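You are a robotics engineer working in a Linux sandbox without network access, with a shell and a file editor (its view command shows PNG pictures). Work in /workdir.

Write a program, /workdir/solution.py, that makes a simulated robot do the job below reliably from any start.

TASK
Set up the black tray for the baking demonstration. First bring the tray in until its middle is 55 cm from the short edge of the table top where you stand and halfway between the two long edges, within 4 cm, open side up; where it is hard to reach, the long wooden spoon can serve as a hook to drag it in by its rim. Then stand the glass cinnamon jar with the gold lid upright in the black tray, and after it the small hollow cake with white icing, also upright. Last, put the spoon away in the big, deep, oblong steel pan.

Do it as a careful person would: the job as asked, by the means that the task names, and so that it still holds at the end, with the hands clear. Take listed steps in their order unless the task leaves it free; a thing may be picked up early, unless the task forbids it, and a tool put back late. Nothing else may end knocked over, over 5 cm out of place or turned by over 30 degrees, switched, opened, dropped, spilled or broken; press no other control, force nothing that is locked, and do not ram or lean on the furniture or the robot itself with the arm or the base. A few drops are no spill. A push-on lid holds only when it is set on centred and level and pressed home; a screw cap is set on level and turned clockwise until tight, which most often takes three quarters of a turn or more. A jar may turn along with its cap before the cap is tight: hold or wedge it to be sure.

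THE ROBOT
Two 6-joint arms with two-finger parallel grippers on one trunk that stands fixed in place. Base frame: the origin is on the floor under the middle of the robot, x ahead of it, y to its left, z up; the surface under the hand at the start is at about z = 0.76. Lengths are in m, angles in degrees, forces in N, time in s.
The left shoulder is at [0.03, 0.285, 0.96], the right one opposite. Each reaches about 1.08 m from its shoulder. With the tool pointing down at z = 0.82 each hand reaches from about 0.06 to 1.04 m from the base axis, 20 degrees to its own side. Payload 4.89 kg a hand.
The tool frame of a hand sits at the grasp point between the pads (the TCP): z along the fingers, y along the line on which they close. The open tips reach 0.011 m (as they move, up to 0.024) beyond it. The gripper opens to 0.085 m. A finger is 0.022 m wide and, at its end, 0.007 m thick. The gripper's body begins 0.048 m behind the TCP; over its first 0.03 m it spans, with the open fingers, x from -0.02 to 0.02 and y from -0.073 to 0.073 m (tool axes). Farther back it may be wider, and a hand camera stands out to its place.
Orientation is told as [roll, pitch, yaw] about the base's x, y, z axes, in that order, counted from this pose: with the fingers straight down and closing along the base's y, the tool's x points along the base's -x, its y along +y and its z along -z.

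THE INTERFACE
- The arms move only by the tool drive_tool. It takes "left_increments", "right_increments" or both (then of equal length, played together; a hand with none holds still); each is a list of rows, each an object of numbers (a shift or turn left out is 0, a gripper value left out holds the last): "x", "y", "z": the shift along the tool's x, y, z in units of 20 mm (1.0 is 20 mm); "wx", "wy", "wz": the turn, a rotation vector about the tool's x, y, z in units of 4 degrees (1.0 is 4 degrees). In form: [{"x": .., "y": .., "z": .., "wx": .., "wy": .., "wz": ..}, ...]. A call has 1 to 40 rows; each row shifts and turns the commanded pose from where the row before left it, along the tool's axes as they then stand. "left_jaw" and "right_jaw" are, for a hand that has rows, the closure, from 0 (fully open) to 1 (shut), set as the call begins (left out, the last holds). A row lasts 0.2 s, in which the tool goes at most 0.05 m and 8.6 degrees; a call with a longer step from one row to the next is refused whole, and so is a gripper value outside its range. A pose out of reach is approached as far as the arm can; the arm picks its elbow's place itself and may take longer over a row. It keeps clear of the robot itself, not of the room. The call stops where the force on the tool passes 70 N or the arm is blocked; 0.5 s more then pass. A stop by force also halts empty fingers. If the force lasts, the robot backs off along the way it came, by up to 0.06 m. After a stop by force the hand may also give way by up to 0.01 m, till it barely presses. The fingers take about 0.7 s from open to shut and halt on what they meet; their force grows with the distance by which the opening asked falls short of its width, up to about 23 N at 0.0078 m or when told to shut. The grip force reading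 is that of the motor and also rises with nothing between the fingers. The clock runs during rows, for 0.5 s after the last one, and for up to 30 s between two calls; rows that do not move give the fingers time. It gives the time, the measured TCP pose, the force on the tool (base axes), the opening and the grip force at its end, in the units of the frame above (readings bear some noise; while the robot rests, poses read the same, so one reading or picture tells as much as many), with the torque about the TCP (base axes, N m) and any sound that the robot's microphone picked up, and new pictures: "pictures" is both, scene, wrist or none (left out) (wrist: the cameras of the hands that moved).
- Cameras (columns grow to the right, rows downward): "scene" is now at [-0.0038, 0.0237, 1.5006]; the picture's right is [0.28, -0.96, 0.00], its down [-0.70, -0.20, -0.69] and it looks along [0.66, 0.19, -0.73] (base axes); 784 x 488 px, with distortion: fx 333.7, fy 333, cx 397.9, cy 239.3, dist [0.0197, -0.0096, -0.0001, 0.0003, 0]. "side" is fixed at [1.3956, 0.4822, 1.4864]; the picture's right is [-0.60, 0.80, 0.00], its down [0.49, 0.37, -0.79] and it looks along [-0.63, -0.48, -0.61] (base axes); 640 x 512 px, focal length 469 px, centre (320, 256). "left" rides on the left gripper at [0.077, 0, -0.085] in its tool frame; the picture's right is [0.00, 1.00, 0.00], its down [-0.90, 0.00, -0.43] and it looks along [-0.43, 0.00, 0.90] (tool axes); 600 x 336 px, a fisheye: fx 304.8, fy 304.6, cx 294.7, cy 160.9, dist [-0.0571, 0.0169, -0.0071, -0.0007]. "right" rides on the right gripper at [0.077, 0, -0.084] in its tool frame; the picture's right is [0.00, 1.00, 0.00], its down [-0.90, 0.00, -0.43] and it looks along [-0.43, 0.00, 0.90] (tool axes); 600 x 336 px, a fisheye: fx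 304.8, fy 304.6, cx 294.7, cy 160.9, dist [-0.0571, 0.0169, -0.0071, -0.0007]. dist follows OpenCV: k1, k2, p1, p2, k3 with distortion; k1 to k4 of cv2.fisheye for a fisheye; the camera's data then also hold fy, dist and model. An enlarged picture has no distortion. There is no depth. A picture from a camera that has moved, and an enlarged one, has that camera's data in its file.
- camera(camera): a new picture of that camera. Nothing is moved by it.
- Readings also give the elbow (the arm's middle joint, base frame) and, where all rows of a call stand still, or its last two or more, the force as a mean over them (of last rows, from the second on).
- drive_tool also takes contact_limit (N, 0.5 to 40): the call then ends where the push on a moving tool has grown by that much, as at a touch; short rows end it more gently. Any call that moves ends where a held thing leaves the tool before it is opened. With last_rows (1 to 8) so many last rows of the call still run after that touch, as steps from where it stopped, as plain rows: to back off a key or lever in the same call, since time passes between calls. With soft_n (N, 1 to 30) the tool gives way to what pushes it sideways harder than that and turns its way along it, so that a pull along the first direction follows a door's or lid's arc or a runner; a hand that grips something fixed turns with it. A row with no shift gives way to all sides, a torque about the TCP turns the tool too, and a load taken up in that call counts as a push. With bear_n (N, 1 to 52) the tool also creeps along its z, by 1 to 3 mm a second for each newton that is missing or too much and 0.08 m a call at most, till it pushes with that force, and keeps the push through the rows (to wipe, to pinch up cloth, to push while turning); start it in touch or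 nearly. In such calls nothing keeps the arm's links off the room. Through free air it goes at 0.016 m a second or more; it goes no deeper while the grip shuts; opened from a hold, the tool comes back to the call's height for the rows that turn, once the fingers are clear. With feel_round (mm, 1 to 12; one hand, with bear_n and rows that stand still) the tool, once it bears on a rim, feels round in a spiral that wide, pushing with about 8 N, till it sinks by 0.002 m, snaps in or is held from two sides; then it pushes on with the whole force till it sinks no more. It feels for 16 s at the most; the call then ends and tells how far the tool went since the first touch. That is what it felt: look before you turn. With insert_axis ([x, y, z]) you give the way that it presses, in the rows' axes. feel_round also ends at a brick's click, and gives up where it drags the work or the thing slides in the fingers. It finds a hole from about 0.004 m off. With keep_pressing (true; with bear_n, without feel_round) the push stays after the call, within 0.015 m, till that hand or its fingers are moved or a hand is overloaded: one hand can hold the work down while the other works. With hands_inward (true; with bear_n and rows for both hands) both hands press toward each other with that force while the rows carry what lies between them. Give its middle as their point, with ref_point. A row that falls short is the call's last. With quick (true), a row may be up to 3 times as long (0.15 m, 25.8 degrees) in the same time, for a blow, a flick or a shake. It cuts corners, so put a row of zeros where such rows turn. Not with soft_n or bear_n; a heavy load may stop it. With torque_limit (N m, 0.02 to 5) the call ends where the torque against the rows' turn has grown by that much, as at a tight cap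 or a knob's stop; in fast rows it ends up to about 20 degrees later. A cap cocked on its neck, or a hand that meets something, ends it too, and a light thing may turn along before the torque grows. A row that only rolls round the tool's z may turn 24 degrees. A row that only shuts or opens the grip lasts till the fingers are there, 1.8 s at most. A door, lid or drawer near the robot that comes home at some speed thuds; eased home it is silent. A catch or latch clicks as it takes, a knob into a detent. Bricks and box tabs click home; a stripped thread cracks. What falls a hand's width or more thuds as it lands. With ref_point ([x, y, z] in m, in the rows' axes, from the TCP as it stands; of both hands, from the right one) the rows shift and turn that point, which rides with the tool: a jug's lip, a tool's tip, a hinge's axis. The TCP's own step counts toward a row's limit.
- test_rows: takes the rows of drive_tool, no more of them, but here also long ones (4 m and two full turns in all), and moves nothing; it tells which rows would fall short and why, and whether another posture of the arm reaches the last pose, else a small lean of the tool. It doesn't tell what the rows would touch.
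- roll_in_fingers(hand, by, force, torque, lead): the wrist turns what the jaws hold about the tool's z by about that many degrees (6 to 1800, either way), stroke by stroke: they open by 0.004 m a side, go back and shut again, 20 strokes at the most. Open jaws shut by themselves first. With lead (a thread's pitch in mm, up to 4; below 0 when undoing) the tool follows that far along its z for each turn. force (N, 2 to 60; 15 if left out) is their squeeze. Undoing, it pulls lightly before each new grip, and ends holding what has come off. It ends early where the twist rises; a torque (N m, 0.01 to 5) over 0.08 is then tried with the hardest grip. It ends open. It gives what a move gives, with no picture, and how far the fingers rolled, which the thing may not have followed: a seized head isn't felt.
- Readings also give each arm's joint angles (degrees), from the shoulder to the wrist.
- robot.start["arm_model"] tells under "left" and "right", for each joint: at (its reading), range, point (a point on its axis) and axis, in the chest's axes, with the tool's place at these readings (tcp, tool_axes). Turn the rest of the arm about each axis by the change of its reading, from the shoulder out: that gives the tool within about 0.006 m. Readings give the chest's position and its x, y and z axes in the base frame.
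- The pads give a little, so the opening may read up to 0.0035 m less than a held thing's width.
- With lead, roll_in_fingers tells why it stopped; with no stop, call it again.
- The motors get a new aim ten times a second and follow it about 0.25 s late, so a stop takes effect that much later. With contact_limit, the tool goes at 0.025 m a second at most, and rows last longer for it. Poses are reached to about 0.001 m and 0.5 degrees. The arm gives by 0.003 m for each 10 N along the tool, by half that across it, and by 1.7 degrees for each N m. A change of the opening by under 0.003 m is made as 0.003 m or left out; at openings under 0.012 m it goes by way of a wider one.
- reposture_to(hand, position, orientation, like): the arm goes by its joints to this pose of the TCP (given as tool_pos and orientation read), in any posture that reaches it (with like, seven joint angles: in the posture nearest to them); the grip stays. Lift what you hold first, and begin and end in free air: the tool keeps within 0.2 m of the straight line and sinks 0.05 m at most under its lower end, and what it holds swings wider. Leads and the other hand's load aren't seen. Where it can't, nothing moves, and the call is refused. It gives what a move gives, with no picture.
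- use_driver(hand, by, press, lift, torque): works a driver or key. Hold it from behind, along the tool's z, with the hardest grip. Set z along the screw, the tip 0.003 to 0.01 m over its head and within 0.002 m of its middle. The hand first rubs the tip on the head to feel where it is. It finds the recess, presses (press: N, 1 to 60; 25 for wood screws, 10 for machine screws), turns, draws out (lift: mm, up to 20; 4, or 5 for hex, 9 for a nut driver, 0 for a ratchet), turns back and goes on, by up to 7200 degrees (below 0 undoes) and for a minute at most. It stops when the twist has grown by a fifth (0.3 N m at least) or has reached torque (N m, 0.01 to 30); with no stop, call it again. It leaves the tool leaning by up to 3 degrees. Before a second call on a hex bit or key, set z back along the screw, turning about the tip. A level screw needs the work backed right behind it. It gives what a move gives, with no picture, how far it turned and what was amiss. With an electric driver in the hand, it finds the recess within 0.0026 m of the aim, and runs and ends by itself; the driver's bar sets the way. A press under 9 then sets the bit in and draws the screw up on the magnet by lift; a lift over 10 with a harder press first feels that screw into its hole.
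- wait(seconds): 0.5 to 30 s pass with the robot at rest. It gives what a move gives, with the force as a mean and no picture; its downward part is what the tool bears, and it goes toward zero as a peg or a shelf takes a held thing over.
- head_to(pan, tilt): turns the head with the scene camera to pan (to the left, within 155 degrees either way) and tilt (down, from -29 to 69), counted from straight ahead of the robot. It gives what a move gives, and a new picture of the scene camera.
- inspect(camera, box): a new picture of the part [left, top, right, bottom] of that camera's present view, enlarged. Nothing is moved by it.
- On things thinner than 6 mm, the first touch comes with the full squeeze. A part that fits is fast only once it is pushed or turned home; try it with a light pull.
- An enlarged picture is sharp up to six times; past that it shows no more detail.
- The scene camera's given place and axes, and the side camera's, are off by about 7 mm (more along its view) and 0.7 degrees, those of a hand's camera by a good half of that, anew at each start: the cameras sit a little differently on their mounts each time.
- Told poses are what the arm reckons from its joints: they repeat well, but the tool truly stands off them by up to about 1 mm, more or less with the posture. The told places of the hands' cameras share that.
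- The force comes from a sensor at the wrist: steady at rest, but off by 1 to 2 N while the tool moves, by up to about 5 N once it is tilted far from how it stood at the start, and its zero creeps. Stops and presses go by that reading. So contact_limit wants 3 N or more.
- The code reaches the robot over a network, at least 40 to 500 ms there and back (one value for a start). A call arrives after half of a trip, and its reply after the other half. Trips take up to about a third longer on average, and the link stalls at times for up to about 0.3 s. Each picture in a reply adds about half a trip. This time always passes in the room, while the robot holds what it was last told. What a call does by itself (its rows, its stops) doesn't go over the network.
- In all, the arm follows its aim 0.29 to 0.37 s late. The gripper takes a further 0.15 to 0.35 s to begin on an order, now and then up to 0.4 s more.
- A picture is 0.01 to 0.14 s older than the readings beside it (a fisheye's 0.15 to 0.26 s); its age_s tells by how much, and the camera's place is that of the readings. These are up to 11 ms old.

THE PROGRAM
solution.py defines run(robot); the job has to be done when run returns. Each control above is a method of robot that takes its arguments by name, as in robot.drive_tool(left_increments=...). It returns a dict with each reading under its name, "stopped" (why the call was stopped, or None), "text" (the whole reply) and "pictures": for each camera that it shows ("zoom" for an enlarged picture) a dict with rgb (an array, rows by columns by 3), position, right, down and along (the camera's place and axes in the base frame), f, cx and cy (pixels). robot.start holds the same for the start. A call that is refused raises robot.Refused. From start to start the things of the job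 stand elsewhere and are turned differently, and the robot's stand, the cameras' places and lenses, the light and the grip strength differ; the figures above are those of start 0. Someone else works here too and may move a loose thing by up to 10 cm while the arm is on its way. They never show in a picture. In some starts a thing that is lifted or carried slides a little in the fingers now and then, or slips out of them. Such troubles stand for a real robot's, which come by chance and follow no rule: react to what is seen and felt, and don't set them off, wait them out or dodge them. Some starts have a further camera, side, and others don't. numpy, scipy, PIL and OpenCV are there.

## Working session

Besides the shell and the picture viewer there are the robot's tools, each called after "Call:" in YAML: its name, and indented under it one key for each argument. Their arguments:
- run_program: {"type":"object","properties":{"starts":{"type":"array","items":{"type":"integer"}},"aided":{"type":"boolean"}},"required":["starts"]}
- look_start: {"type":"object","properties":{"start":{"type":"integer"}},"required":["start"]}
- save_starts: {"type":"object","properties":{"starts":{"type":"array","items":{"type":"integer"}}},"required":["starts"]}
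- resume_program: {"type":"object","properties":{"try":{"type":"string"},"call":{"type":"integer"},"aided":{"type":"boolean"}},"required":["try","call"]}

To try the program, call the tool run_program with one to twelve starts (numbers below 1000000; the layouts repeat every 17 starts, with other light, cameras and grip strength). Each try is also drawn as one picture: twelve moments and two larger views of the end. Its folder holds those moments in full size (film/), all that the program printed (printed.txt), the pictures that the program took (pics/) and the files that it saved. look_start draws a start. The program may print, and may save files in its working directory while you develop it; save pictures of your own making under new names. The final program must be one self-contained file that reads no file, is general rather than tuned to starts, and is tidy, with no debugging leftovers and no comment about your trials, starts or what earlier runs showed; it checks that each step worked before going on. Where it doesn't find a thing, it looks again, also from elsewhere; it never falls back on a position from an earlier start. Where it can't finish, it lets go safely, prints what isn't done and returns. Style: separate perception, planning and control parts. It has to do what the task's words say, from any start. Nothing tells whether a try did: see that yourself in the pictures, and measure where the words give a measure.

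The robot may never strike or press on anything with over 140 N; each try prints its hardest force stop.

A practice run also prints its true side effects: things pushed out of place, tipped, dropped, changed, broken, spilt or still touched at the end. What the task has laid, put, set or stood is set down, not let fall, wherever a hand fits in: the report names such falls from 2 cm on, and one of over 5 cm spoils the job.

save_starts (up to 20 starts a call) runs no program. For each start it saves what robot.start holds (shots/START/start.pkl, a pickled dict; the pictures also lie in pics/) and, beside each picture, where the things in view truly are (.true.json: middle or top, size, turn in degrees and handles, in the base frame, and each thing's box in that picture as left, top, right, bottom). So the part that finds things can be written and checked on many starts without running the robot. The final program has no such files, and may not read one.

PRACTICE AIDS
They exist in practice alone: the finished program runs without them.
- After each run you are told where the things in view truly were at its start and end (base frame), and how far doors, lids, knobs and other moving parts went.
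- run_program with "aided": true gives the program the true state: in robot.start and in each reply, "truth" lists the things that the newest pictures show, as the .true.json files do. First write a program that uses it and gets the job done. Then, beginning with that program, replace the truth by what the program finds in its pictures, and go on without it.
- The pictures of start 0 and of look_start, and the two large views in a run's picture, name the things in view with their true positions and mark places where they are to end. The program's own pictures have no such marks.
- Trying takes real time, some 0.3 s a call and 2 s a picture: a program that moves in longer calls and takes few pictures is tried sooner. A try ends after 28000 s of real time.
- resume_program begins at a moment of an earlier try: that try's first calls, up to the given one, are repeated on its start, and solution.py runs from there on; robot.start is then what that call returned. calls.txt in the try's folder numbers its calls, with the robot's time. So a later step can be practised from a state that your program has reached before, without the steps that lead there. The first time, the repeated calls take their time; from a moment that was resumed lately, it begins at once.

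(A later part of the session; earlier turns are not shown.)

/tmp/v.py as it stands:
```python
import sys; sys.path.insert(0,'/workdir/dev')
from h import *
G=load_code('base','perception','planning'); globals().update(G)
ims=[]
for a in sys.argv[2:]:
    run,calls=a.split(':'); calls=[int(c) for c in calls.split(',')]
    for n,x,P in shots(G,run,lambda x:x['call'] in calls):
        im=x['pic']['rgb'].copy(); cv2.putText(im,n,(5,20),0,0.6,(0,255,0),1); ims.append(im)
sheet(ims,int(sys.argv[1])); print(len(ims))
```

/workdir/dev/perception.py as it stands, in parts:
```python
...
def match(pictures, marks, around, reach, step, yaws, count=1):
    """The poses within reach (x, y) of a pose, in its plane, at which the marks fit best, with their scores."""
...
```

```bash
cd /workdir && for s in 52 75 76 77; do echo == $s; grep -A14 -m3 "jaw: 0.376" runs/018_start$s/log.txt | grep -v FIND | cut -c1-200 | sed 's/drive_tool //; s/the commanded.*//' ; done | head -150; grep -h "jaw: 1.0" runs/01[1238]_*/log.txt | grep STOP | cut -c1-200
```

```text
== 52
  [77] {right: 1, right_jaw: 0.376} t=205.6 p=[1.0654, -0.1767, 0.8174] w=0.0516 g=3.4 F=[-1.1, 2.3, 0.9]
  [78] {right: 3} t=207.2 p=[1.0654, -0.1768, 0.8173] w=0.0516 g=3.5 F=[-1.1, 2.3, 1.1]
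  [79] {right: 3} t=208.8 p=[1.0655, -0.1768, 0.8173] w=0.0516 g=3.4 F=[-0.9, 2.2, 1.3]
      truth mini iced cake [1.065, -0.178, 0.803] -> [1.063, -0.18, 0.804] yaw -142.0 -148.0 tilt 0
  [80] {right: 9} t=210.1 p=[1.066, -0.177, 0.8383] w=0.0548 g=0.6 F=[0.0, 1.7, 0.1] STOP stopped in row 3 (right hand): the held thing left the tool; 
  [81] {right: 3} t=211.4 p=[1.066, -0.1769, 0.8385] w=0.0581 g=2.3 F=[0.1, 1.5, -0.4] STOP stopped in row 3 (right hand): the held thing left the tool; 
  [82] {right: 3} t=213.0 p=[1.066, -0.1769, 0.8384] w=0.0537 g=1.0 F=[-0.1, 1.9, -0.2]
  [83] {right: 3} t=214.6 p=[1.066, -0.1769, 0.8384] w=0.0537 g=1.1 F=[0.0, 1.8, -0.1]
  [84] {right: 3} t=216.2 p=[1.066, -0.1769, 0.8384] w=0.0537 g=1.2 F=[-0.2, 1.9, -0.2]
  [85] {right: 2} t=217.5 p=[1.066, -0.1769, 0.8384] w=0.0537 g=1.5 F=[0.1, 1.9, 0.0]
  [86] {right: 3, contact_limit: 4.0} t=219.1 p=[1.066, -0.1774, 0.8325] w=0.0537 g=1.8 F=[0.6, 0.6, 2.3]
  [87] {right: 13, contact_limit: 3.0} t=222.3 p=[1.0655, -0.1778, 0.8194] w=0.0537 g=1.3 F=[0.3, 0.7, 3.0] STOP stopped in row 12 (right hand): the force on the tool changed by as much as 
  [88] {right: 1, right_jaw: 0.0} t=224.1 p=[1.0656, -0.1774, 0.8184] w=0.0853 g=0.1 F=[-0.5, 1.4, 0.5]
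  [89] {right: 6} t=226.3 p=[1.0178, -0.2045, 0.899] w=0.0853 g=0.0 F=[0.8, 1.7, -0.2]
PRINT Trouble: the cake slipped as it was lifted. Looking again.
--
  [101] {right: 1, right_jaw: 0.376} t=251.0 p=[1.0656, -0.1827, 0.8173] w=0.0516 g=1.5 F=[-1.0, 2.0, 1.5]
  [102] {right: 3} t=252.6 p=[1.0656, -0.1827, 0.8171] w=0.0516 g=1.6 F=[-0.9, 2.1, 1.3]
  [103] {right: 3} t=254.1 p=[1.0656, -0.1827, 0.8171] w=0.0516 g=2.0 F=[-0.9, 2.0, 0.9]
      truth mini iced cake [1.066, -0.182, 0.804] -> [1.066, -0.182, 0.888] yaw -151.0 -151.0 tilt 1
  [104] {right: 9} t=256.9 p=[1.0653, -0.1827, 0.9017] w=0.0516 g=2.3 F=[0.1, 1.9, -0.6]
      truth mini iced cake [1.066, -0.182, 0.888] -> [0.85, 0.063, 0.888] yaw -151.0 -110.0 tilt 1
  [105] {right: 15} t=260.9 p=[0.8491, 0.062, 0.9011] w=0.0516 g=2.0 F=[-0.7, 2.0, 0.1]
  [106] {right: 1, pictures: wrist} t=262.2 p=[0.8492, 0.0619, 0.901] w=0.0516 g=1.9 F=[-0.8, 1.7, 0.0]
  [107] {right: 2} t=264.2 p=[0.8492, 0.0619, 0.9011] w=0.0516 g=1.9 F=[-0.6, 2.0, -0.1]
      truth mini iced cake [0.85, 0.063, 0.887] -> [0.85, 0.063, 0.822] yaw -110.0 -110.0 tilt 1
  [108] {right: 15, contact_limit: 4.0} t=268.2 p=[0.8499, 0.0623, 0.8356] w=0.0516 g=1.4 F=[-0.7, 2.2, 0.1]
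      truth mini iced cake [0.85, 0.063, 0.822] -> [0.85, 0.063, 0.808] yaw -110.0 -110.0 tilt 0
  [109] {right: 13, contact_limit: 3.0} t=271.6 p=[0.8495, 0.062, 0.8201] w=0.0516 g=1.9 F=[-1.1, 2.3, 0.4] STOP stopped in row 13 (right hand): the force on the tool changed by as much as 
== 75
  [77] {right: 1, right_jaw: 0.376} t=184.5 p=[1.0224, -0.0792, 0.8169] w=0.0544 g=2.0 F=[-0.9, 0.8, 0.7]
  [78] {right: 3} t=185.8 p=[1.0224, -0.0792, 0.8169] w=0.0544 g=2.0 F=[-1.0, 0.9, 1.0]
  [79] {right: 3} t=187.2 p=[1.0224, -0.0791, 0.8169] w=0.0544 g=2.6 F=[-0.6, 1.1, 1.1]
      truth mini iced cake [1.023, -0.078, 0.803] -> [1.021, -0.079, 0.829] yaw -39.0 -36.0 tilt 1
  [80] {right: 9} t=188.3 p=[1.022, -0.0791, 0.8431] w=0.054 g=1.3 F=[-0.8, 1.4, -0.7] STOP stopped in row 4 (right hand): the held thing left the tool; 
  [81] {right: 2} t=189.5 p=[1.0231, -0.0792, 0.8432] w=0.054 g=1.5 F=[-0.9, 1.8, -1.1]
      truth mini iced cake [1.023, -0.079, 0.829] -> [1.023, -0.08, 0.817] yaw -36.0 -36.0 tilt 1
  [82] {right: 4, contact_limit: 4.0} t=191.0 p=[1.0231, -0.0801, 0.8321] w=0.054 g=1.8 F=[-0.5, 1.3, -0.1]
      truth mini iced cake [1.023, -0.08, 0.817] -> [1.022, -0.08, 0.803] yaw -36.0 -34.0 tilt 1
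  [83] {right: 13, contact_limit: 3.0} t=194.3 p=[1.0228, -0.08, 0.8135] w=0.0544 g=2.2 F=[-1.0, 1.3, 1.9]
  [84] {right: 1, right_jaw: 0.0} t=195.9 p=[1.0228, -0.0801, 0.8135] w=0.0851 g=0.1 F=[-0.7, 1.1, -0.1]
  [85] {right: 6} t=197.8 p=[0.9844, -0.1194, 0.8926] w=0.0851 g=0.1 F=[0.2, 2.1, -0.3]
PRINT Trouble: the cake slipped as it was lifted. Looking again.
  [86] {right: 11, right_jaw: 0.0} t=200.8 p=[0.7645, 0.1529, 1.0479] w=0.0851 g=0.1 F=[0.0, 1.0, -0.6]
  [87] {right: 1, pictures: wrist} t=201.7 p=[0.7644, 0.153, 1.0478] w=0.0851 g=0.1 F=[0.4, 0.6, -0.7]
--
  [97] {right: 1, right_jaw: 0.376} t=218.1 p=[1.0223, -0.0827, 0.8177] w=0.0544 g=2.7 F=[-1.0, 1.7, 0.1]
  [98] {right: 3} t=219.4 p=[1.0223, -0.0827, 0.8177] w=0.0544 g=2.4 F=[-1.2, 1.7, -0.2]
  [99] {right: 3} t=220.7 p=[1.0223, -0.0827, 0.8176] w=0.0544 g=2.2 F=[-1.3, 1.9, 0.0]
      truth mini iced cake [1.023, -0.081, 0.804] -> [1.023, -0.081, 0.824] yaw -36.0 -35.0 tilt 2
  [100] {right: 9} t=221.8 p=[1.0222, -0.0829, 0.8384] w=0.054 g=1.2 F=[-0.3, 1.0, -0.4] STOP stopped in row 3 (right hand): the held thing left the tool; 
  [101] {right: 2} t=222.9 p=[1.0222, -0.0829, 0.8383] w=0.054 g=1.5 F=[-0.1, 1.5, -0.7]
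      truth mini iced cake [1.023, -0.081, 0.824] -> [1.024, -0.081, 0.818] yaw -35.0 -35.0 tilt 1
  [102] {right: 3, contact_limit: 4.0} t=224.2 p=[1.0235, -0.0829, 0.8328] w=0.054 g=2.0 F=[-0.5, 1.0, -0.6]
      truth mini iced cake [1.024, -0.081, 0.818] -> [1.024, -0.082, 0.804] yaw -35.0 -33.0 tilt 1
  [103] {right: 13, contact_limit: 3.0} t=227.6 p=[1.0225, -0.0838, 0.8149] w=0.054 g=1.4 F=[-0.2, 1.2, 1.1]
  [104] {right: 1, right_jaw: 0.0} t=229.1 p=[1.0225, -0.0839, 0.8148] w=0.0851 g=0.1 F=[-0.3, 1.5, 0.5]
  [105] {right: 6} t=231.0 p=[0.9847, -0.1223, 0.8945] w=0.0851 g=0.0 F=[-0.5, 1.7, -0.1]
PRINT Trouble: the cake slipped as it was lifted. Looking again.
  [106] {right: 11, right_jaw: 0.0} t=234.0 p=[0.7646, 0.1536, 1.0469] w=0.0851 g=0.2 F=[-0.5, 1.1, -0.2]
  [107] {right: 1, pictures: wrist} t=234.9 p=[0.7646, 0.1537, 1.0469] w=0.0851 g=0.0 F=[-0.4, 1.0, 0.0]
--
  [117] {right: 1, right_jaw: 0.376} t=251.6 p=[1.0231, -0.0827, 0.8171] w=0.054 g=2.1 F=[-0.6, 0.6, 0.3]
  [118] {right: 3} t=253.0 p=[1.0231, -0.0827, 0.8171] w=0.054 g=1.7 F=[-0.6, 0.5, 0.1]
  [119] {right: 3} t=254.3 p=[1.0231, -0.0827, 0.8171] w=0.054 g=1.8 F=[-0.6, 0.7, 0.0]
      truth mini iced cake [1.024, -0.081, 0.803] -> [1.024, -0.082, 0.887] yaw -33.0 -33.0 tilt 2
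  [120] {right: 9} t=256.8 p=[1.0231, -0.0827, 0.9017] w=0.054 g=1.3 F=[-0.7, 1.6, -0.7]
      truth mini iced cake [1.024, -0.082, 0.887] -> [0.849, 0.257, 0.887] yaw -33.0 -19.0 tilt 2
  [121] {right: 17} t=261.0 p=[0.849, 0.2562, 0.9015] w=0.054 g=1.1 F=[-0.8, 1.4, -0.2]
  [122] {right: 1, pictures: wrist} t=261.9 p=[0.8491, 0.2561, 0.9018] w=0.054 g=1.3 F=[-0.9, 1.1, 0.0]
  [123] {right: 2} t=263.8 p=[0.8491, 0.2562, 0.9017] w=0.054 g=1.3 F=[-0.9, 1.1, -0.1]
      truth mini iced cake [0.849, 0.257, 0.887] -> [0.849, 0.257, 0.822] yaw -19.0 -19.0 tilt 1
  [124] {right: 15, contact_limit: 4.0} t=267.5 p=[0.8489, 0.2558, 0.8365] w=0.054 g=1.1 F=[-0.6, 1.6, -0.1]
      truth mini iced cake [0.849, 0.257, 0.822] -> [0.849, 0.257, 0.808] yaw -19.0 -17.0 tilt 0
  [125] {right: 13, contact_limit: 3.0} t=270.7 p=[0.8492, 0.256, 0.8196] w=0.054 g=1.8 F=[-0.6, 0.8, -0.3] STOP stopped in row 13 (right hand): the held thing left the tool; 
== 76
  [73] {right: 1, right_jaw: 0.376} t=177.4 p=[1.0154, -0.3723, 0.8184] w=0.0543 g=2.4 F=[-0.1, -0.5, 1.4]
  [74] {right: 3} t=178.9 p=[1.0154, -0.3723, 0.8183] w=0.0543 g=2.0 F=[0.0, -0.1, 1.6]
  [75] {right: 3} t=180.4 p=[1.0154, -0.3723, 0.8183] w=0.0543 g=1.7 F=[0.1, -0.1, 1.7]
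      truth mini iced cake [1.015, -0.373, 0.802] -> [1.015, -0.373, 0.826] yaw -29.0 -32.0 tilt 1
  [76] {right: 9} t=181.7 p=[1.015, -0.3725, 0.8409] w=0.054 g=1.5 F=[0.2, -0.8, -0.4] STOP stopped in row 3 (right hand): the held thing left the tool; 
  [77] {right: 2} t=183.0 p=[1.015, -0.3726, 0.8411] w=0.054 g=1.4 F=[0.0, -0.6, -0.5]
      truth mini iced cake [1.015, -0.373, 0.826] -> [1.016, -0.372, 0.818] yaw -32.0 -32.0 tilt 1
  [78] {right: 3, contact_limit: 4.0} t=184.5 p=[1.016, -0.3717, 0.8329] w=0.054 g=1.1 F=[0.3, -0.7, -0.7]
      truth mini iced cake [1.016, -0.372, 0.818] -> [1.016, -0.372, 0.804] yaw -32.0 -33.0 tilt 1
  [79] {right: 13, contact_limit: 3.0} t=187.9 p=[1.0161, -0.3714, 0.8173] w=0.054 g=1.4 F=[1.2, -0.4, 1.8] STOP stopped in row 13 (right hand): the force on the tool changed by as much as 
  [80] {right: 1, right_jaw: 0.0} t=189.4 p=[1.0162, -0.3718, 0.8167] w=0.0847 g=0.1 F=[0.3, -0.7, 0.2]
  [81] {right: 6} t=191.5 p=[0.9935, -0.3719, 0.9141] w=0.0847 g=0.0 F=[0.3, -0.1, -0.5]
PRINT Trouble: the cake slipped as it was lifted. Looking again.
  [82] {right: 11, right_jaw: 0.0} t=194.7 p=[0.8188, -0.1429, 1.0464] w=0.0847 g=0.0 F=[0.5, 3.1, 1.3]
  [83] {right: 1, pictures: wrist} t=195.8 p=[0.8188, -0.143, 1.0467] w=0.0847 g=0.2 F=[0.2, 2.9, 1.2]
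--
  [93] {right: 1, right_jaw: 0.376} t=217.6 p=[1.017, -0.3718, 0.817] w=0.054 g=2.5 F=[0.0, -0.2, 0.5]
  [94] {right: 3} t=219.1 p=[1.017, -0.3718, 0.8171] w=0.0536 g=1.4 F=[0.0, -0.6, 0.4]
  [95] {right: 3} t=220.6 p=[1.017, -0.3718, 0.8171] w=0.0536 g=1.6 F=[0.0, -0.5, 0.4]
      truth mini iced cake [1.017, -0.372, 0.804] -> [1.017, -0.372, 0.888] yaw -34.0 -34.0 tilt 0
  [96] {right: 9} t=223.3 p=[1.0175, -0.3718, 0.9014] w=0.0536 g=1.7 F=[0.8, -0.6, -0.5]
      truth mini iced cake [1.017, -0.372, 0.888] -> [0.809, -0.04, 0.887] yaw -34.0 -8.0 tilt 0
  [97] {right: 18} t=227.8 p=[0.8095, -0.0392, 0.9007] w=0.0536 g=1.6 F=[0.3, -0.1, 0.0]
  [98] {right: 1, pictures: wrist} t=228.9 p=[0.8095, -0.0394, 0.9007] w=0.0536 g=1.5 F=[0.1, -0.3, 0.0]
  [99] {right: 2} t=230.9 p=[0.8094, -0.0393, 0.9007] w=0.0536 g=1.3 F=[0.1, -0.2, 0.2]
      truth mini iced cake [0.809, -0.04, 0.887] -> [0.809, -0.04, 0.822] yaw -8.0 -8.0 tilt 1
  [100] {right: 14, contact_limit: 4.0} t=234.6 p=[0.8097, -0.0393, 0.8356] w=0.0536 g=0.5 F=[-0.1, 0.3, 0.1]
  [101] {right: 3} t=236.1 p=[0.8097, -0.0394, 0.8358] w=0.0536 g=0.7 F=[0.0, 0.4, 0.1]
  [102] {right: 3} t=237.6 p=[0.8097, -0.0394, 0.8358] w=0.0536 g=1.2 F=[-0.2, 0.4, 0.2]
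== 77
  [77] {right: 1, right_jaw: 0.376} t=197.3 p=[1.0146, -0.1472, 0.8173] w=0.054 g=1.7 F=[0.7, -0.3, 1.9]
  [78] {right: 3} t=198.8 p=[1.0146, -0.1472, 0.8172] w=0.054 g=1.5 F=[0.7, -0.6, 1.9]
  [79] {right: 3} t=200.3 p=[1.0146, -0.1472, 0.8172] w=0.054 g=1.1 F=[1.0, -0.4, 1.8]
  [80] {right: 12} t=202.4 p=[1.0147, -0.1471, 0.8823] w=0.0529 g=0.1 F=[1.2, 0.2, -0.1] STOP stopped in row 7 (right hand): the held thing left the tool; 
  [81] {right: 3} t=203.9 p=[1.0149, -0.1471, 0.8825] w=0.0529 g=0.1 F=[1.0, 0.3, -0.3]
  [82] {right: 3} t=205.4 p=[1.0149, -0.1471, 0.8825] w=0.0529 g=0.2 F=[1.1, 0.1, 0.0]
  [83] {right: 1, right_jaw: 0.0} t=207.2 p=[1.0149, -0.1471, 0.8825] w=0.085 g=0.0 F=[1.0, 0.3, -0.3]
  [84] {right: 6} t=209.4 p=[0.9745, -0.141, 0.9723] w=0.085 g=0.1 F=[1.3, 0.3, -0.3]
PRINT Trouble: the cake slipped as it was lifted. Looking again.
  [85] {right: 19, right_jaw: 0.0} t=214.1 p=[0.4598, -0.4813, 1.1635] w=0.085 g=0.0 F=[0.1, -0.1, -0.2]
  [86] {left: 15, left_jaw: 0.0} t=219.0 p=[0.7961, 0.1077, 1.0514] w=0.085 g=0.0 F=[-0.6, -0.5, 0.7]
  [87] {left: 1, pictures: wrist} t=221.2 p=[0.7965, 0.1066, 1.0515] w=0.085 g=0.1 F=[-0.4, -0.3, 0.7]
  [88] {left: 4, left_jaw: 0.0} t=223.5 p=[0.8603, 0.1277, 0.9775] w=0.085 g=0.0 F=[-1.3, -1.3, 1.1]
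  [89] {left: 1, pictures: wrist} t=224.6 p=[0.8602, 0.1278, 0.9776] w=0.085 g=0.0 F=[-0.9, -1.3, 1.3]
--
  [98] {right: 1, right_jaw: 0.376} t=249.6 p=[1.0151, -0.1467, 0.8168] w=0.0536 g=2.4 F=[1.3, 0.3, 0.9]
  [99] {right: 3} t=251.2 p=[1.0151, -0.1467, 0.8169] w=0.0536 g=2.4 F=[1.0, 0.4, 1.0]
  [100] {right: 3} t=252.7 p=[1.0151, -0.1467, 0.8169] w=0.0536 g=2.0 F=[1.2, 0.0, 1.1]
      truth mini iced cake [1.013, -0.146, 0.804] -> [1.013, -0.146, 0.929] yaw 66.0 66.0 tilt 0
  [101] {right: 12} t=256.0 p=[1.0149, -0.1468, 0.942] w=0.0536 g=1.4 F=[0.9, 0.8, -0.5]
      truth mini iced cake [1.013, -0.146, 0.929] -> [0.734, 0.122, 0.929] yaw 66.0 59.0 tilt 0
  [102] {right: 18} t=260.6 p=[0.7364, 0.1218, 0.9417] w=0.0536 g=1.8 F=[1.3, 0.2, -0.4]
  [103] {right: 1, pictures: wrist} t=261.7 p=[0.7365, 0.1218, 0.9416] w=0.0536 g=1.9 F=[1.2, 0.3, -0.3]
  [104] {right: 2} t=263.8 p=[0.7353, 0.1217, 0.9411] w=0.0536 g=0.7 F=[1.3, 0.6, -0.1]
  [105] {right: 3} t=265.4 p=[0.7355, 0.1217, 0.9413] w=0.0536 g=1.9 F=[1.2, 0.8, -0.2]
  [106] {right: 3} t=266.9 p=[0.7355, 0.1217, 0.9414] w=0.0536 g=1.8 F=[1.3, 0.9, -0.2]
      truth mini iced cake [0.733, 0.122, 0.928] -> [0.733, 0.122, 0.823] yaw 59.0 59.0 tilt 1
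  [107] {right: 23, contact_limit: 4.0} t=272.4 p=[0.7349, 0.1217, 0.8363] w=0.0536 g=1.4 F=[1.2, 0.7, 0.2]
```

```bash
cd /workdir && python /tmp/v.py 2 018_start78:3,32,41,45
```

```text
4
```

View /tmp/a.png

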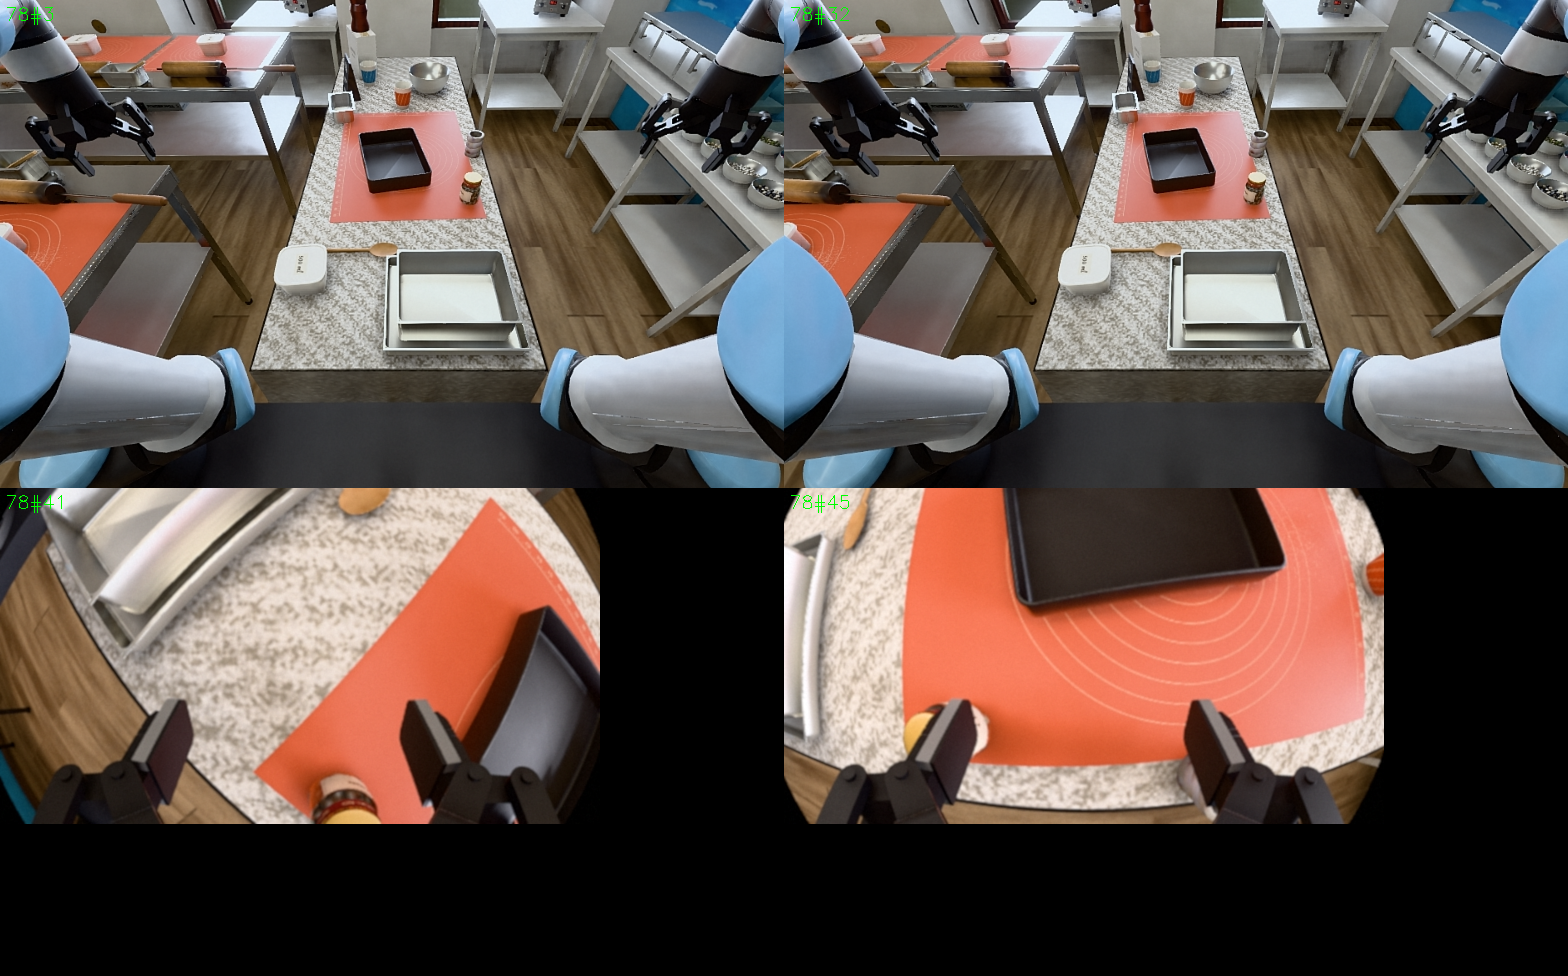

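```bash
cd /workdir && python - <<'E'
import re,glob,numpy as np
# unexplained moves (hand far from the thing, or not held), and slides in the fingers
for f in sorted(glob.glob('runs/00[5-9]_*/log.txt')+glob.glob('runs/01[01238]_*/log.txt')):
    L=open(f).read().split('\n'); pend=[]; prevp=None
    for l in L:
        m=re.match(r'\s+truth (.*?) (\[.*?\]) -> (\[.*?\])',l)
        if m: pend.append((m.group(1),np.array(eval(m.group(2))),np.array(eval(m.group(3))))); continue
        m=re.match(r'  \[(\d+)\].* p=(\[.*?\]) w=([0-9.]+) g=([-0-9.]+)',l)
        if m:
            p=np.array(eval(m.group(2))); w=float(m.group(3)); g=float(m.group(4))
            for n,a,b in pend:
                if np.linalg.norm(a-b)>0.02 and g<0.35 and np.linalg.norm((a-b)[:2])>0.02 and abs(a[2]-b[2])<0.005: print(f[5:17],m.group(1),'MOVED',n,a,b,'hand',p,w)
                if g>0.35 and prevp is not None and n!='black tray' and abs((b-a)[2]-(p-prevp)[2])>0.004 and np.linalg.norm((p-b)[:2])<0.06: print(f[5:17],m.group(1),'SLID',n,round((b-a)[2]-(p-prevp)[2],3),'z',b[2],'w',w,g,'STOP' in l, 'limit' in l)
            pend=[]; prevp=p
E
grep -h "Trouble" runs/01[01238]_*/printed.txt | sort | uniq -c
```

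```text
008_start24/ 30 MOVED dragged tray tray [1.086 0.218 0.791] [0.797 0.201 0.792] hand [0.6903 0.0976 0.8068] 0.044
008_start24/ 47 SLID over jar jar 0.065 z 0.893 w 0.064 41.6 False True
008_start24/ 71 SLID over cake cake 0.067 z 0.889 w 0.0504 4.2 False True
008_start24/ 96 SLID over spoon spoon 0.102 z 0.892 w 0.0112 41.3 False True
008_start25/ 29 MOVED dragged tray tray [ 1.013 -0.03   0.791] [ 0.797 -0.099  0.791] hand [ 0.7491 -0.2401  0.8044] 0.044
008_start25/ 46 SLID over jar jar 0.066 z 0.893 w 0.0635 41.3 False True
008_start25/ 69 SLID over cake cake 0.066 z 0.888 w 0.0508 3.9 False True
008_start25/ 94 SLID over spoon spoon 0.106 z 0.894 w 0.0112 42.0 False True
008_start27/ 31 MOVED dragged tray tray [0.995 0.019 0.792] [ 0.797 -0.002  0.792] hand [ 0.6511 -0.0282  0.8016] 0.044
008_start27/ 48 SLID over jar jar 0.067 z 0.892 w 0.064 44.3 False True
008_start27/ 73 SLID over cake cake 0.066 z 0.889 w 0.0505 1.9 False True
008_start27/ 98 SLID over spoon spoon 0.104 z 0.894 w 0.0112 45.4 False True
008_start29/ 29 MOVED dragged tray tray [ 0.964 -0.058  0.792] [ 0.848 -0.052  0.791] hand [ 0.7403 -0.0619  0.801 ] 0.044
008_start29/ 46 SLID over jar jar 0.067 z 0.894 w 0.064 34.4 False True
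008_start29/ 69 SLID over cake cake 0.103 z 0.927 w 0.0508 2.7 False True
008_start29/ 94 SLID over spoon spoon 0.101 z 0.892 w 0.0112 34.9 False True
008_start31/ 29 MOVED dragged tray tray [ 1.037 -0.261  0.792] [ 0.916 -0.21   0.792] hand [ 0.8139 -0.2445  0.801 ] 0.0441
008_start31/ 46 SLID over jar jar 0.058 z 0.888 w 0.0633 19.5 False True
008_start31/ 71 SLID over cake cake 0.068 z 0.89 w 0.0504 2.0 False True
008_start31/ 96 SLID over spoon spoon 0.103 z 0.892 w 0.0112 19.9 False True
008_start33/ 30 MOVED dragged tray tray [0.989 0.089 0.791] [0.797 0.    0.792] hand [ 0.6894 -0.0045  0.8026] 0.044
008_start33/ 47 SLID over jar jar 0.066 z 0.893 w 0.0636 22.8 False True
008_start33/ 71 SLID over cake cake 0.107 z 0.93 w 0.0521 3.1 False True
008_start33/ 115 SLID over spoon spoon 0.102 z 0.893 w 0.0112 23.1 False True
011_start44/ 120 SLID wooden spoon -0.122 z 0.768 w 0.0 28.7 True False
011_start47/ 51 MOVED sealed cinnamon jar [ 0.624 -0.126  0.807] [ 0.635 -0.065  0.807] hand [ 0.6233 -0.1265  0.8821] 0.0852
011_start47/ 52 MOVED sealed cinnamon jar [ 0.635 -0.065  0.807] [ 0.639 -0.042  0.808] hand [ 0.6233 -0.1265  0.882 ] 0.0852
011_start49/ 56 SLID sealed cinnamon jar -0.006 z 0.886 w 0.0632 35.6 False False
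011_start50/ 49 MOVED sealed cinnamon jar [ 0.596 -0.275  0.807] [ 0.586 -0.222  0.808] hand [ 0.5961 -0.2742  0.9274] 0.0851
011_start50/ 50 MOVED sealed cinnamon jar [ 0.586 -0.222  0.808] [ 0.58  -0.185  0.808] hand [ 0.5961 -0.2741  0.9275] 0.0851
012_start44/ 68 SLID sealed cinnamon jar -0.004 z 0.889 w 0.0633 37.5 False False
012_start54/ 59 SLID sealed cinnamon jar -0.007 z 0.82 w 0.0632 24.8 False True
012_start55/ 56 SLID sealed cinnamon jar -0.004 z 0.89 w 0.0632 39.7 False False
012_start55/ 83 SLID mini iced cake -0.005 z 0.883 w 0.0497 2.6 False False
013_start55/ 55 SLID sealed cinnamon jar -0.085 z 0.809 w 0.0343 1.8 True False
013_start62/ 51 MOVED sealed cinnamon jar [ 0.589 -0.191  0.807] [ 0.605 -0.122  0.808] hand [ 0.5887 -0.1906  0.8815] 0.085
013_start62/ 66 SLID sealed cinnamon jar -0.082 z 0.808 w 0.0359 1.8 True False
013_start62/ 81 SLID sealed cinnamon jar -0.025 z 0.868 w 0.0542 36.9 True False
013_start63/ 92 SLID mini iced cake -0.009 z 0.813 w 0.052 7.0 True False
013_start65/ 103 SLID wooden spoon -0.095 z 0.768 w 0.0 19.2 True False
013_start66/ 80 SLID mini iced cake -0.004 z 0.882 w 0.0504 1.8 False False
013_start66/ 105 SLID wooden spoon -0.084 z 0.768 w 0.0 20.3 True False
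013_start67/ 104 SLID wooden spoon -0.118 z 0.768 w 0.0 17.2 True False
013_start67/ 123 SLID wooden spoon -0.094 z 0.768 w 0.0 19.2 True False
018_start52/ 80 SLID mini iced cake -0.02 z 0.804 w 0.0548 0.6 True False
018_start63/ 102 SLID mini iced cake 0.007 z 0.808 w 0.0541 1.6 False True
018_start71/ 58 SLID sealed cinnamon jar -0.044 z 0.85 w 0.0532 25.2 False False
018_start72/ 111 SLID wooden spoon -0.091 z 0.768 w 0.0 30.6 True False
018_start73/ 123 SLID wooden spoon -0.126 z 0.768 w 0.0 27.5 True False
018_start75/ 83 SLID mini iced cake 0.005 z 0.803 w 0.0544 2.2 False True
      1 Trouble: something is in the way of the jar. Looking again.
      5 Trouble: the cake slipped as it was lifted. Looking again.
      2 Trouble: the cake slipped out of the fingers. Looking again.
     11 Trouble: the cake wasn't found. Looking again.
      8 Trouble: the fingers touched something on their way to the spoon. Looking again.
      3 Trouble: the jar isn't where it was. Looking again.
      6 Trouble: the jar slipped out of the fingers. Looking again.
      2 Trouble: the pan isn't where it was. Looking again.
      2 Trouble: the spoon slipped as it was lifted. Looking again.
      5 Trouble: the spoon slipped out of the fingers. Looking again.
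     21 Trouble: the tray isn't where it was. Looking again.
```

```bash
cd /workdir && python - <<'E'
import re,glob,numpy as np,collections
S=collections.defaultdict(list); H=collections.defaultdict(list)
for f in sorted(glob.glob('runs/01[1238]_*/log.txt')):
    for l in open(f):
        m=re.match(r'FIND (\w+) #(\d+) reach (\(.*?\)|\S+) .*score ([-0-9.]+) share ([0-9.]+) err ([-0-9]+),([-0-9]+)',l)
        if m:
            n,c,r,s,sh,ex,ey=m.groups(); e=np.hypot(int(ex),int(ey))
            if r=='0.17' and e<10: S[n].append((float(s),f[5:16],c))
            if r.startswith('(0.55'): H[n].append((e,float(s),f[5:16],c))
for n in S: print(n,len(S[n]),sorted(S[n])[:6])
for n in H: print('head',n,len(H[n]),'missed',[(x[2],x[3],x[1]) for x in H[n] if x[0]>50][:8],'low',sorted(round(x[1],2) for x in H[n] if x[0]<=50)[:6])
E
```

```text
tub 46 [(0.4, '013_start64', '23'), (0.42, '011_start44', '27'), (0.45, '011_start48', '23'), (0.45, '012_start48', '23'), (0.47, '011_start44', '25'), (0.48, '011_start46', '22')]
pan 140 [(0.4, '011_start44', '29'), (0.43, '012_start44', '25'), (0.44, '011_start48', '27'), (0.44, '012_start48', '140'), (0.44, '012_start48', '25'), (0.46, '012_start57', '25')]
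spoon 142 [(0.44, '012_start56', '118'), (0.45, '018_start75', '165'), (0.46, '011_start43', '129'), (0.46, '018_start73', '163'), (0.46, '018_start74', '122'), (0.47, '013_start70', '122')]
jar 289 [(0.08, '018_start63', '65'), (0.1, '013_start63', '63'), (0.17, '018_start63', '108'), (0.18, '018_start63', '157'), (0.32, '018_start63', '151'), (0.36, '018_start63', '71')]
cake 198 [(0.65, '012_start57', '32'), (0.68, '011_start46', '32'), (0.68, '013_start64', '69'), (0.68, '018_start74', '31'), (0.69, '011_start43', '32'), (0.69, '012_start56', '67')]
tray 275 [(0.62, '012_start59', '32'), (0.66, '018_start71', '148'), (0.67, '018_start71', '120'), (0.67, '018_start71', '74'), (0.69, '018_start71', '86'), (0.7, '011_start44', '52')]
head tub 44 missed [('013_start69', '20', 0.47)] low [0.53, 0.56, 0.6, 0.61, 0.62, 0.63]
head pan 44 missed [] low [0.24, 0.25, 0.35, 0.38, 0.39, 0.4]
head spoon 47 missed [('011_start48', '27', 0.26), ('012_start48', '25', 0.25), ('012_start48', '29', 0.25), ('018_start73', '25', 0.24), ('018_start73', '30', 0.24)] low [0.27, 0.29, 0.32, 0.36, 0.36, 0.36]
head jar 56 missed [('011_start44', '31', 0.33), ('011_start44', '35', 0.32), ('012_start44', '27', 0.32), ('012_start44', '31', 0.32), ('018_start63', '110', 0.46), ('018_start78', '28', 0.33), ('018_start78', '32', 0.31)] low [0.49, 0.52, 0.53, 0.64, 0.67, 0.68]
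head cake 56 missed [('011_start44', '46', 0.61), ('012_start44', '42', 0.61), ('013_start63', '135', 0.38), ('013_start63', '159', 0.37), ('013_start63', '183', 0.38), ('013_start63', '207', 0.38), ('013_start63', '231', 0.38), ('013_start63', '255', 0.38)] low [0.57, 0.57, 0.57, 0.57, 0.57, 0.58]
head tray 44 missed [('013_start69', '36', 0.39)] low [0.37, 0.37, 0.39, 0.39, 0.44, 0.45]
```

```bash
cd /workdir && grep -E "FIND (jar|spoon)" runs/018_start63/log.txt | cut -c1-150; python /tmp/v.py 3 018_start63:65,71,108,151,157 012_start56:118 018_start75:165 018_start73:163 018_start74:122
```

```text
FIND spoon #24 reach (0.55, 0.33) at [0.6309 0.0797 0.76  ] yaw -89.7 moved 261 score 0.45 share 1.00 err 3,-20 yaw 0 cpu 1.7
FIND spoon #26 reach 0.17 at [0.6274 0.1014 0.76  ] yaw -90.0 moved 22 score 0.63 share 1.00 err -1,1 yaw -0 cpu 0.9
FIND jar #26 reach (0.55, 0.33) at [ 0.7005 -0.3223  0.76  ] yaw 0.1 moved 286 score 0.76 share 1.00 err 7,-22 yaw 0 cpu 0.0
FIND jar #28 reach 0.17 at [ 0.6921 -0.2991  0.76  ] yaw 0.1 moved 25 score 0.71 share 1.00 err -1,1 yaw 0 cpu 0.0
FIND jar #45 reach 0.17 at [ 0.6926 -0.2979  0.76  ] yaw 0.1 moved 1 score 0.68 share 1.00 err -0,2 yaw 0 cpu 0.0
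FIND jar #47 reach 0.0 at [ 0.6916 -0.2988  0.76  ] yaw 0.1 moved 1 score 0.67 share 1.00 err -1,1 yaw 0 cpu 0.0
FIND jar #47 reach 0.12 at [ 0.6916 -0.2989  0.76  ] yaw 0.1 moved 1 score 0.67 share 1.00 err -1,1 yaw 0 cpu 0.0
FIND jar #49 reach 0.0 at [ 0.6916 -0.299   0.76  ] yaw 0.1 moved 0 score 0.73 share 1.00 err -1,1 yaw 0 cpu 0.0
FIND jar #49 reach 0.12 at [ 0.6916 -0.299   0.76  ] yaw 0.1 moved 0 score 0.73 share 1.00 err -1,1 yaw 0 cpu 0.0
FIND jar #65 reach 0.17 at [ 0.8491 -0.1102  0.764 ] yaw -24.1 moved 2 score 0.08 share 1.00 err 0,-0 yaw -0 cpu 0.0
FIND jar #67 reach (0.55, 0.33) at [ 0.8586 -0.128   0.76  ] yaw 0.0 moved 81 score 0.52 share 1.00 err 10,-18 yaw 0 cpu 0.0
FIND jar #69 reach 0.17 at [ 0.8486 -0.1104  0.764 ] yaw 0.0 moved 20 score 0.39 share 1.00 err -0,-0 yaw 0 cpu 0.0
FIND jar #71 reach 0.17 at [ 0.8491 -0.1101  0.764 ] yaw 0.0 moved 1 score 0.36 share 1.00 err 0,-0 yaw 0 cpu 0.0
FIND jar #73 reach 0.17 at [ 0.5878 -0.0629  0.767 ] yaw 0.0 moved 208 score 0.50 share 0.36 err -261,47 yaw 0 cpu 0.0
FIND jar #75 reach 0.17 at [0.3143 0.0196 0.76  ] yaw 0.0 moved 156 score 0.24 share 1.00 err -535,130 yaw 0 cpu 0.0
FIND jar #77 reach 0.17 at [ 0.6427 -0.0609  0.76  ] yaw 0.0 moved 163 score 0.17 share 1.00 err -206,49 yaw 0 cpu 0.0
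FIND jar #79 reach 0.17 at [0.8864 0.2635 0.76  ] yaw 0.0 moved 233 score 0.15 share 1.00 err 37,373 yaw 0 cpu 0.0
FIND jar #81 reach 0.17 at [ 0.8465 -0.1081  0.76  ] yaw 0.0 moved 168 score 0.73 share 1.00 err -2,2 yaw 0 cpu 0.0
FIND jar #83 reach 0.17 at [ 0.8487 -0.1082  0.764 ] yaw 0.0 moved 2 score 0.59 share 1.00 err -0,2 yaw 0 cpu 0.0
FIND jar #108 reach 0.17 at [ 0.8488 -0.1122  0.764 ] yaw 0.0 moved 4 score 0.17 share 1.00 err -0,1 yaw 0 cpu 0.0
FIND jar #110 reach (0.55, 0.33) at [ 0.557  -0.0162  0.76  ] yaw 0.0 moved 285 score 0.46 share 1.00 err -292,97 yaw 0 cpu 0.0
FIND jar #112 reach 0.17 at [ 0.6128 -0.0138  0.76  ] yaw 0.0 moved 56 score 0.16 share 1.00 err -236,99 yaw 0 cpu 0.0
FIND jar #114 reach 0.17 at [ 0.5877 -0.0628  0.767 ] yaw 0.0 moved 208 score 0.51 share 0.34 err -261,50 yaw 0 cpu 0.0
FIND jar #116 reach 0.17 at [0.3143 0.018  0.76  ] yaw 0.0 moved 156 score 0.23 share 1.00 err -535,131 yaw 0 cpu 0.0
FIND jar #118 reach 0.17 at [ 0.6426 -0.0603  0.76  ] yaw 0.0 moved 164 score 0.18 share 1.00 err -206,53 yaw 0 cpu 0.0
FIND jar #120 reach 0.17 at [0.8876 0.2629 0.76  ] yaw 0.0 moved 234 score 0.14 share 1.00 err 39,376 yaw 0 cpu 0.0
FIND jar #122 reach 0.17 at [ 0.8463 -0.1084  0.76  ] yaw 0.0 moved 168 score 0.73 share 1.00 err -3,5 yaw 0 cpu 0.0
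FIND jar #124 reach 0.17 at [ 0.8492 -0.1104  0.764 ] yaw 0.0 moved 3 score 0.71 share 1.00 err 0,3 yaw 0 cpu 0.0
FIND spoon #131 reach 0.17 at [0.6273 0.1011 0.76  ] yaw -90.0 moved 0 score 0.61 share 0.94 err -1,1 yaw 0 cpu 0.8
FIND spoon #133 reach 0.0 at [0.6271 0.1001 0.76  ] yaw -90.1 moved 1 score 0.62 share 0.75 err -1,0 yaw -0 cpu 0.3
FIND spoon #133 reach 0.12 at [0.6271 0.1001 0.76  ] yaw -90.1 moved 1 score 0.62 share 0.75 err -1,0 yaw -0 cpu 0.3
FIND spoon #135 reach 0.0 at [0.627  0.0998 0.76  ] yaw -90.0 moved 0 score 0.64 share 0.74 err -1,-0 yaw 0 cpu 0.3
FIND spoon #135 reach 0.12 at [0.627  0.0998 0.76  ] yaw -90.0 moved 0 score 0.64 share 0.74 err -1,-0 yaw -0 cpu 0.3
FIND spoon #142 reach (0.03, 0.002) at [ 0.4468 -0.18    0.8847] yaw -124.9 moved 2 score 0.52 share 0.40 err -2,-0 yaw 0 cpu 0.3
FIND jar #151 reach 0.17 at [ 0.8486 -0.1111  0.764 ] yaw 0.0 moved 1 score 0.32 share 1.00 err -0,2 yaw 0 cpu 0.0
FIND jar #153 reach (0.55, 0.33) at [ 0.86   -0.1303  0.76  ] yaw 0.0 moved 84 score 0.49 share 1.00 err 11,-17 yaw 0 cpu 0.0
FIND jar #155 reach 0.17 at [ 0.8495 -0.1126  0.764 ] yaw 0.0 moved 21 score 0.38 share 1.00 err 1,0 yaw 0 cpu 0.0
FIND jar #157 reach 0.17 at [ 0.8494 -0.1126  0.764 ] yaw 0.0 moved 0 score 0.18 share 1.00 err 0,0 yaw 0 cpu 0.0
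FIND jar #159 reach 0.17 at [ 0.3161 -0.2312  0.767 ] yaw 0.0 moved 126 score 0.15 share 1.00 err -533,-118 yaw 0 cpu 0.0
FIND jar #161 reach 0.17 at [0.3148 0.0203 0.76  ] yaw 0.0 moved 155 score 0.22 share 1.00 err -534,133 yaw 0 cpu 0.0
FIND jar #163 reach 0.17 at [ 0.681  -0.3523  0.76  ] yaw 0.0 moved 146 score 0.13 share 1.00 err -168,-239 yaw 0 cpu 0.0
FIND jar #165 reach 0.17 at [0.8859 0.2634 0.76  ] yaw 0.0 moved 233 score 0.15 share 1.00 err 37,376 yaw 0 cpu 0.0
FIND jar #167 reach 0.17 at [ 0.8474 -0.1104  0.76  ] yaw 0.0 moved 166 score 0.74 share 1.00 err -2,3 yaw 0 cpu 0.0
FIND jar #169 reach 0.17 at [ 0.8493 -0.1101  0.764 ] yaw 0.0 moved 2 score 0.53 share 1.00 err 0,3 yaw 0 cpu 0.0
FIND spoon #176 reach 0.17 at [ 0.4507 -0.1772  0.767 ] yaw -125.7 moved 3 score 0.49 share 1.00 err -0,1 yaw 0 cpu 0.9
9
```

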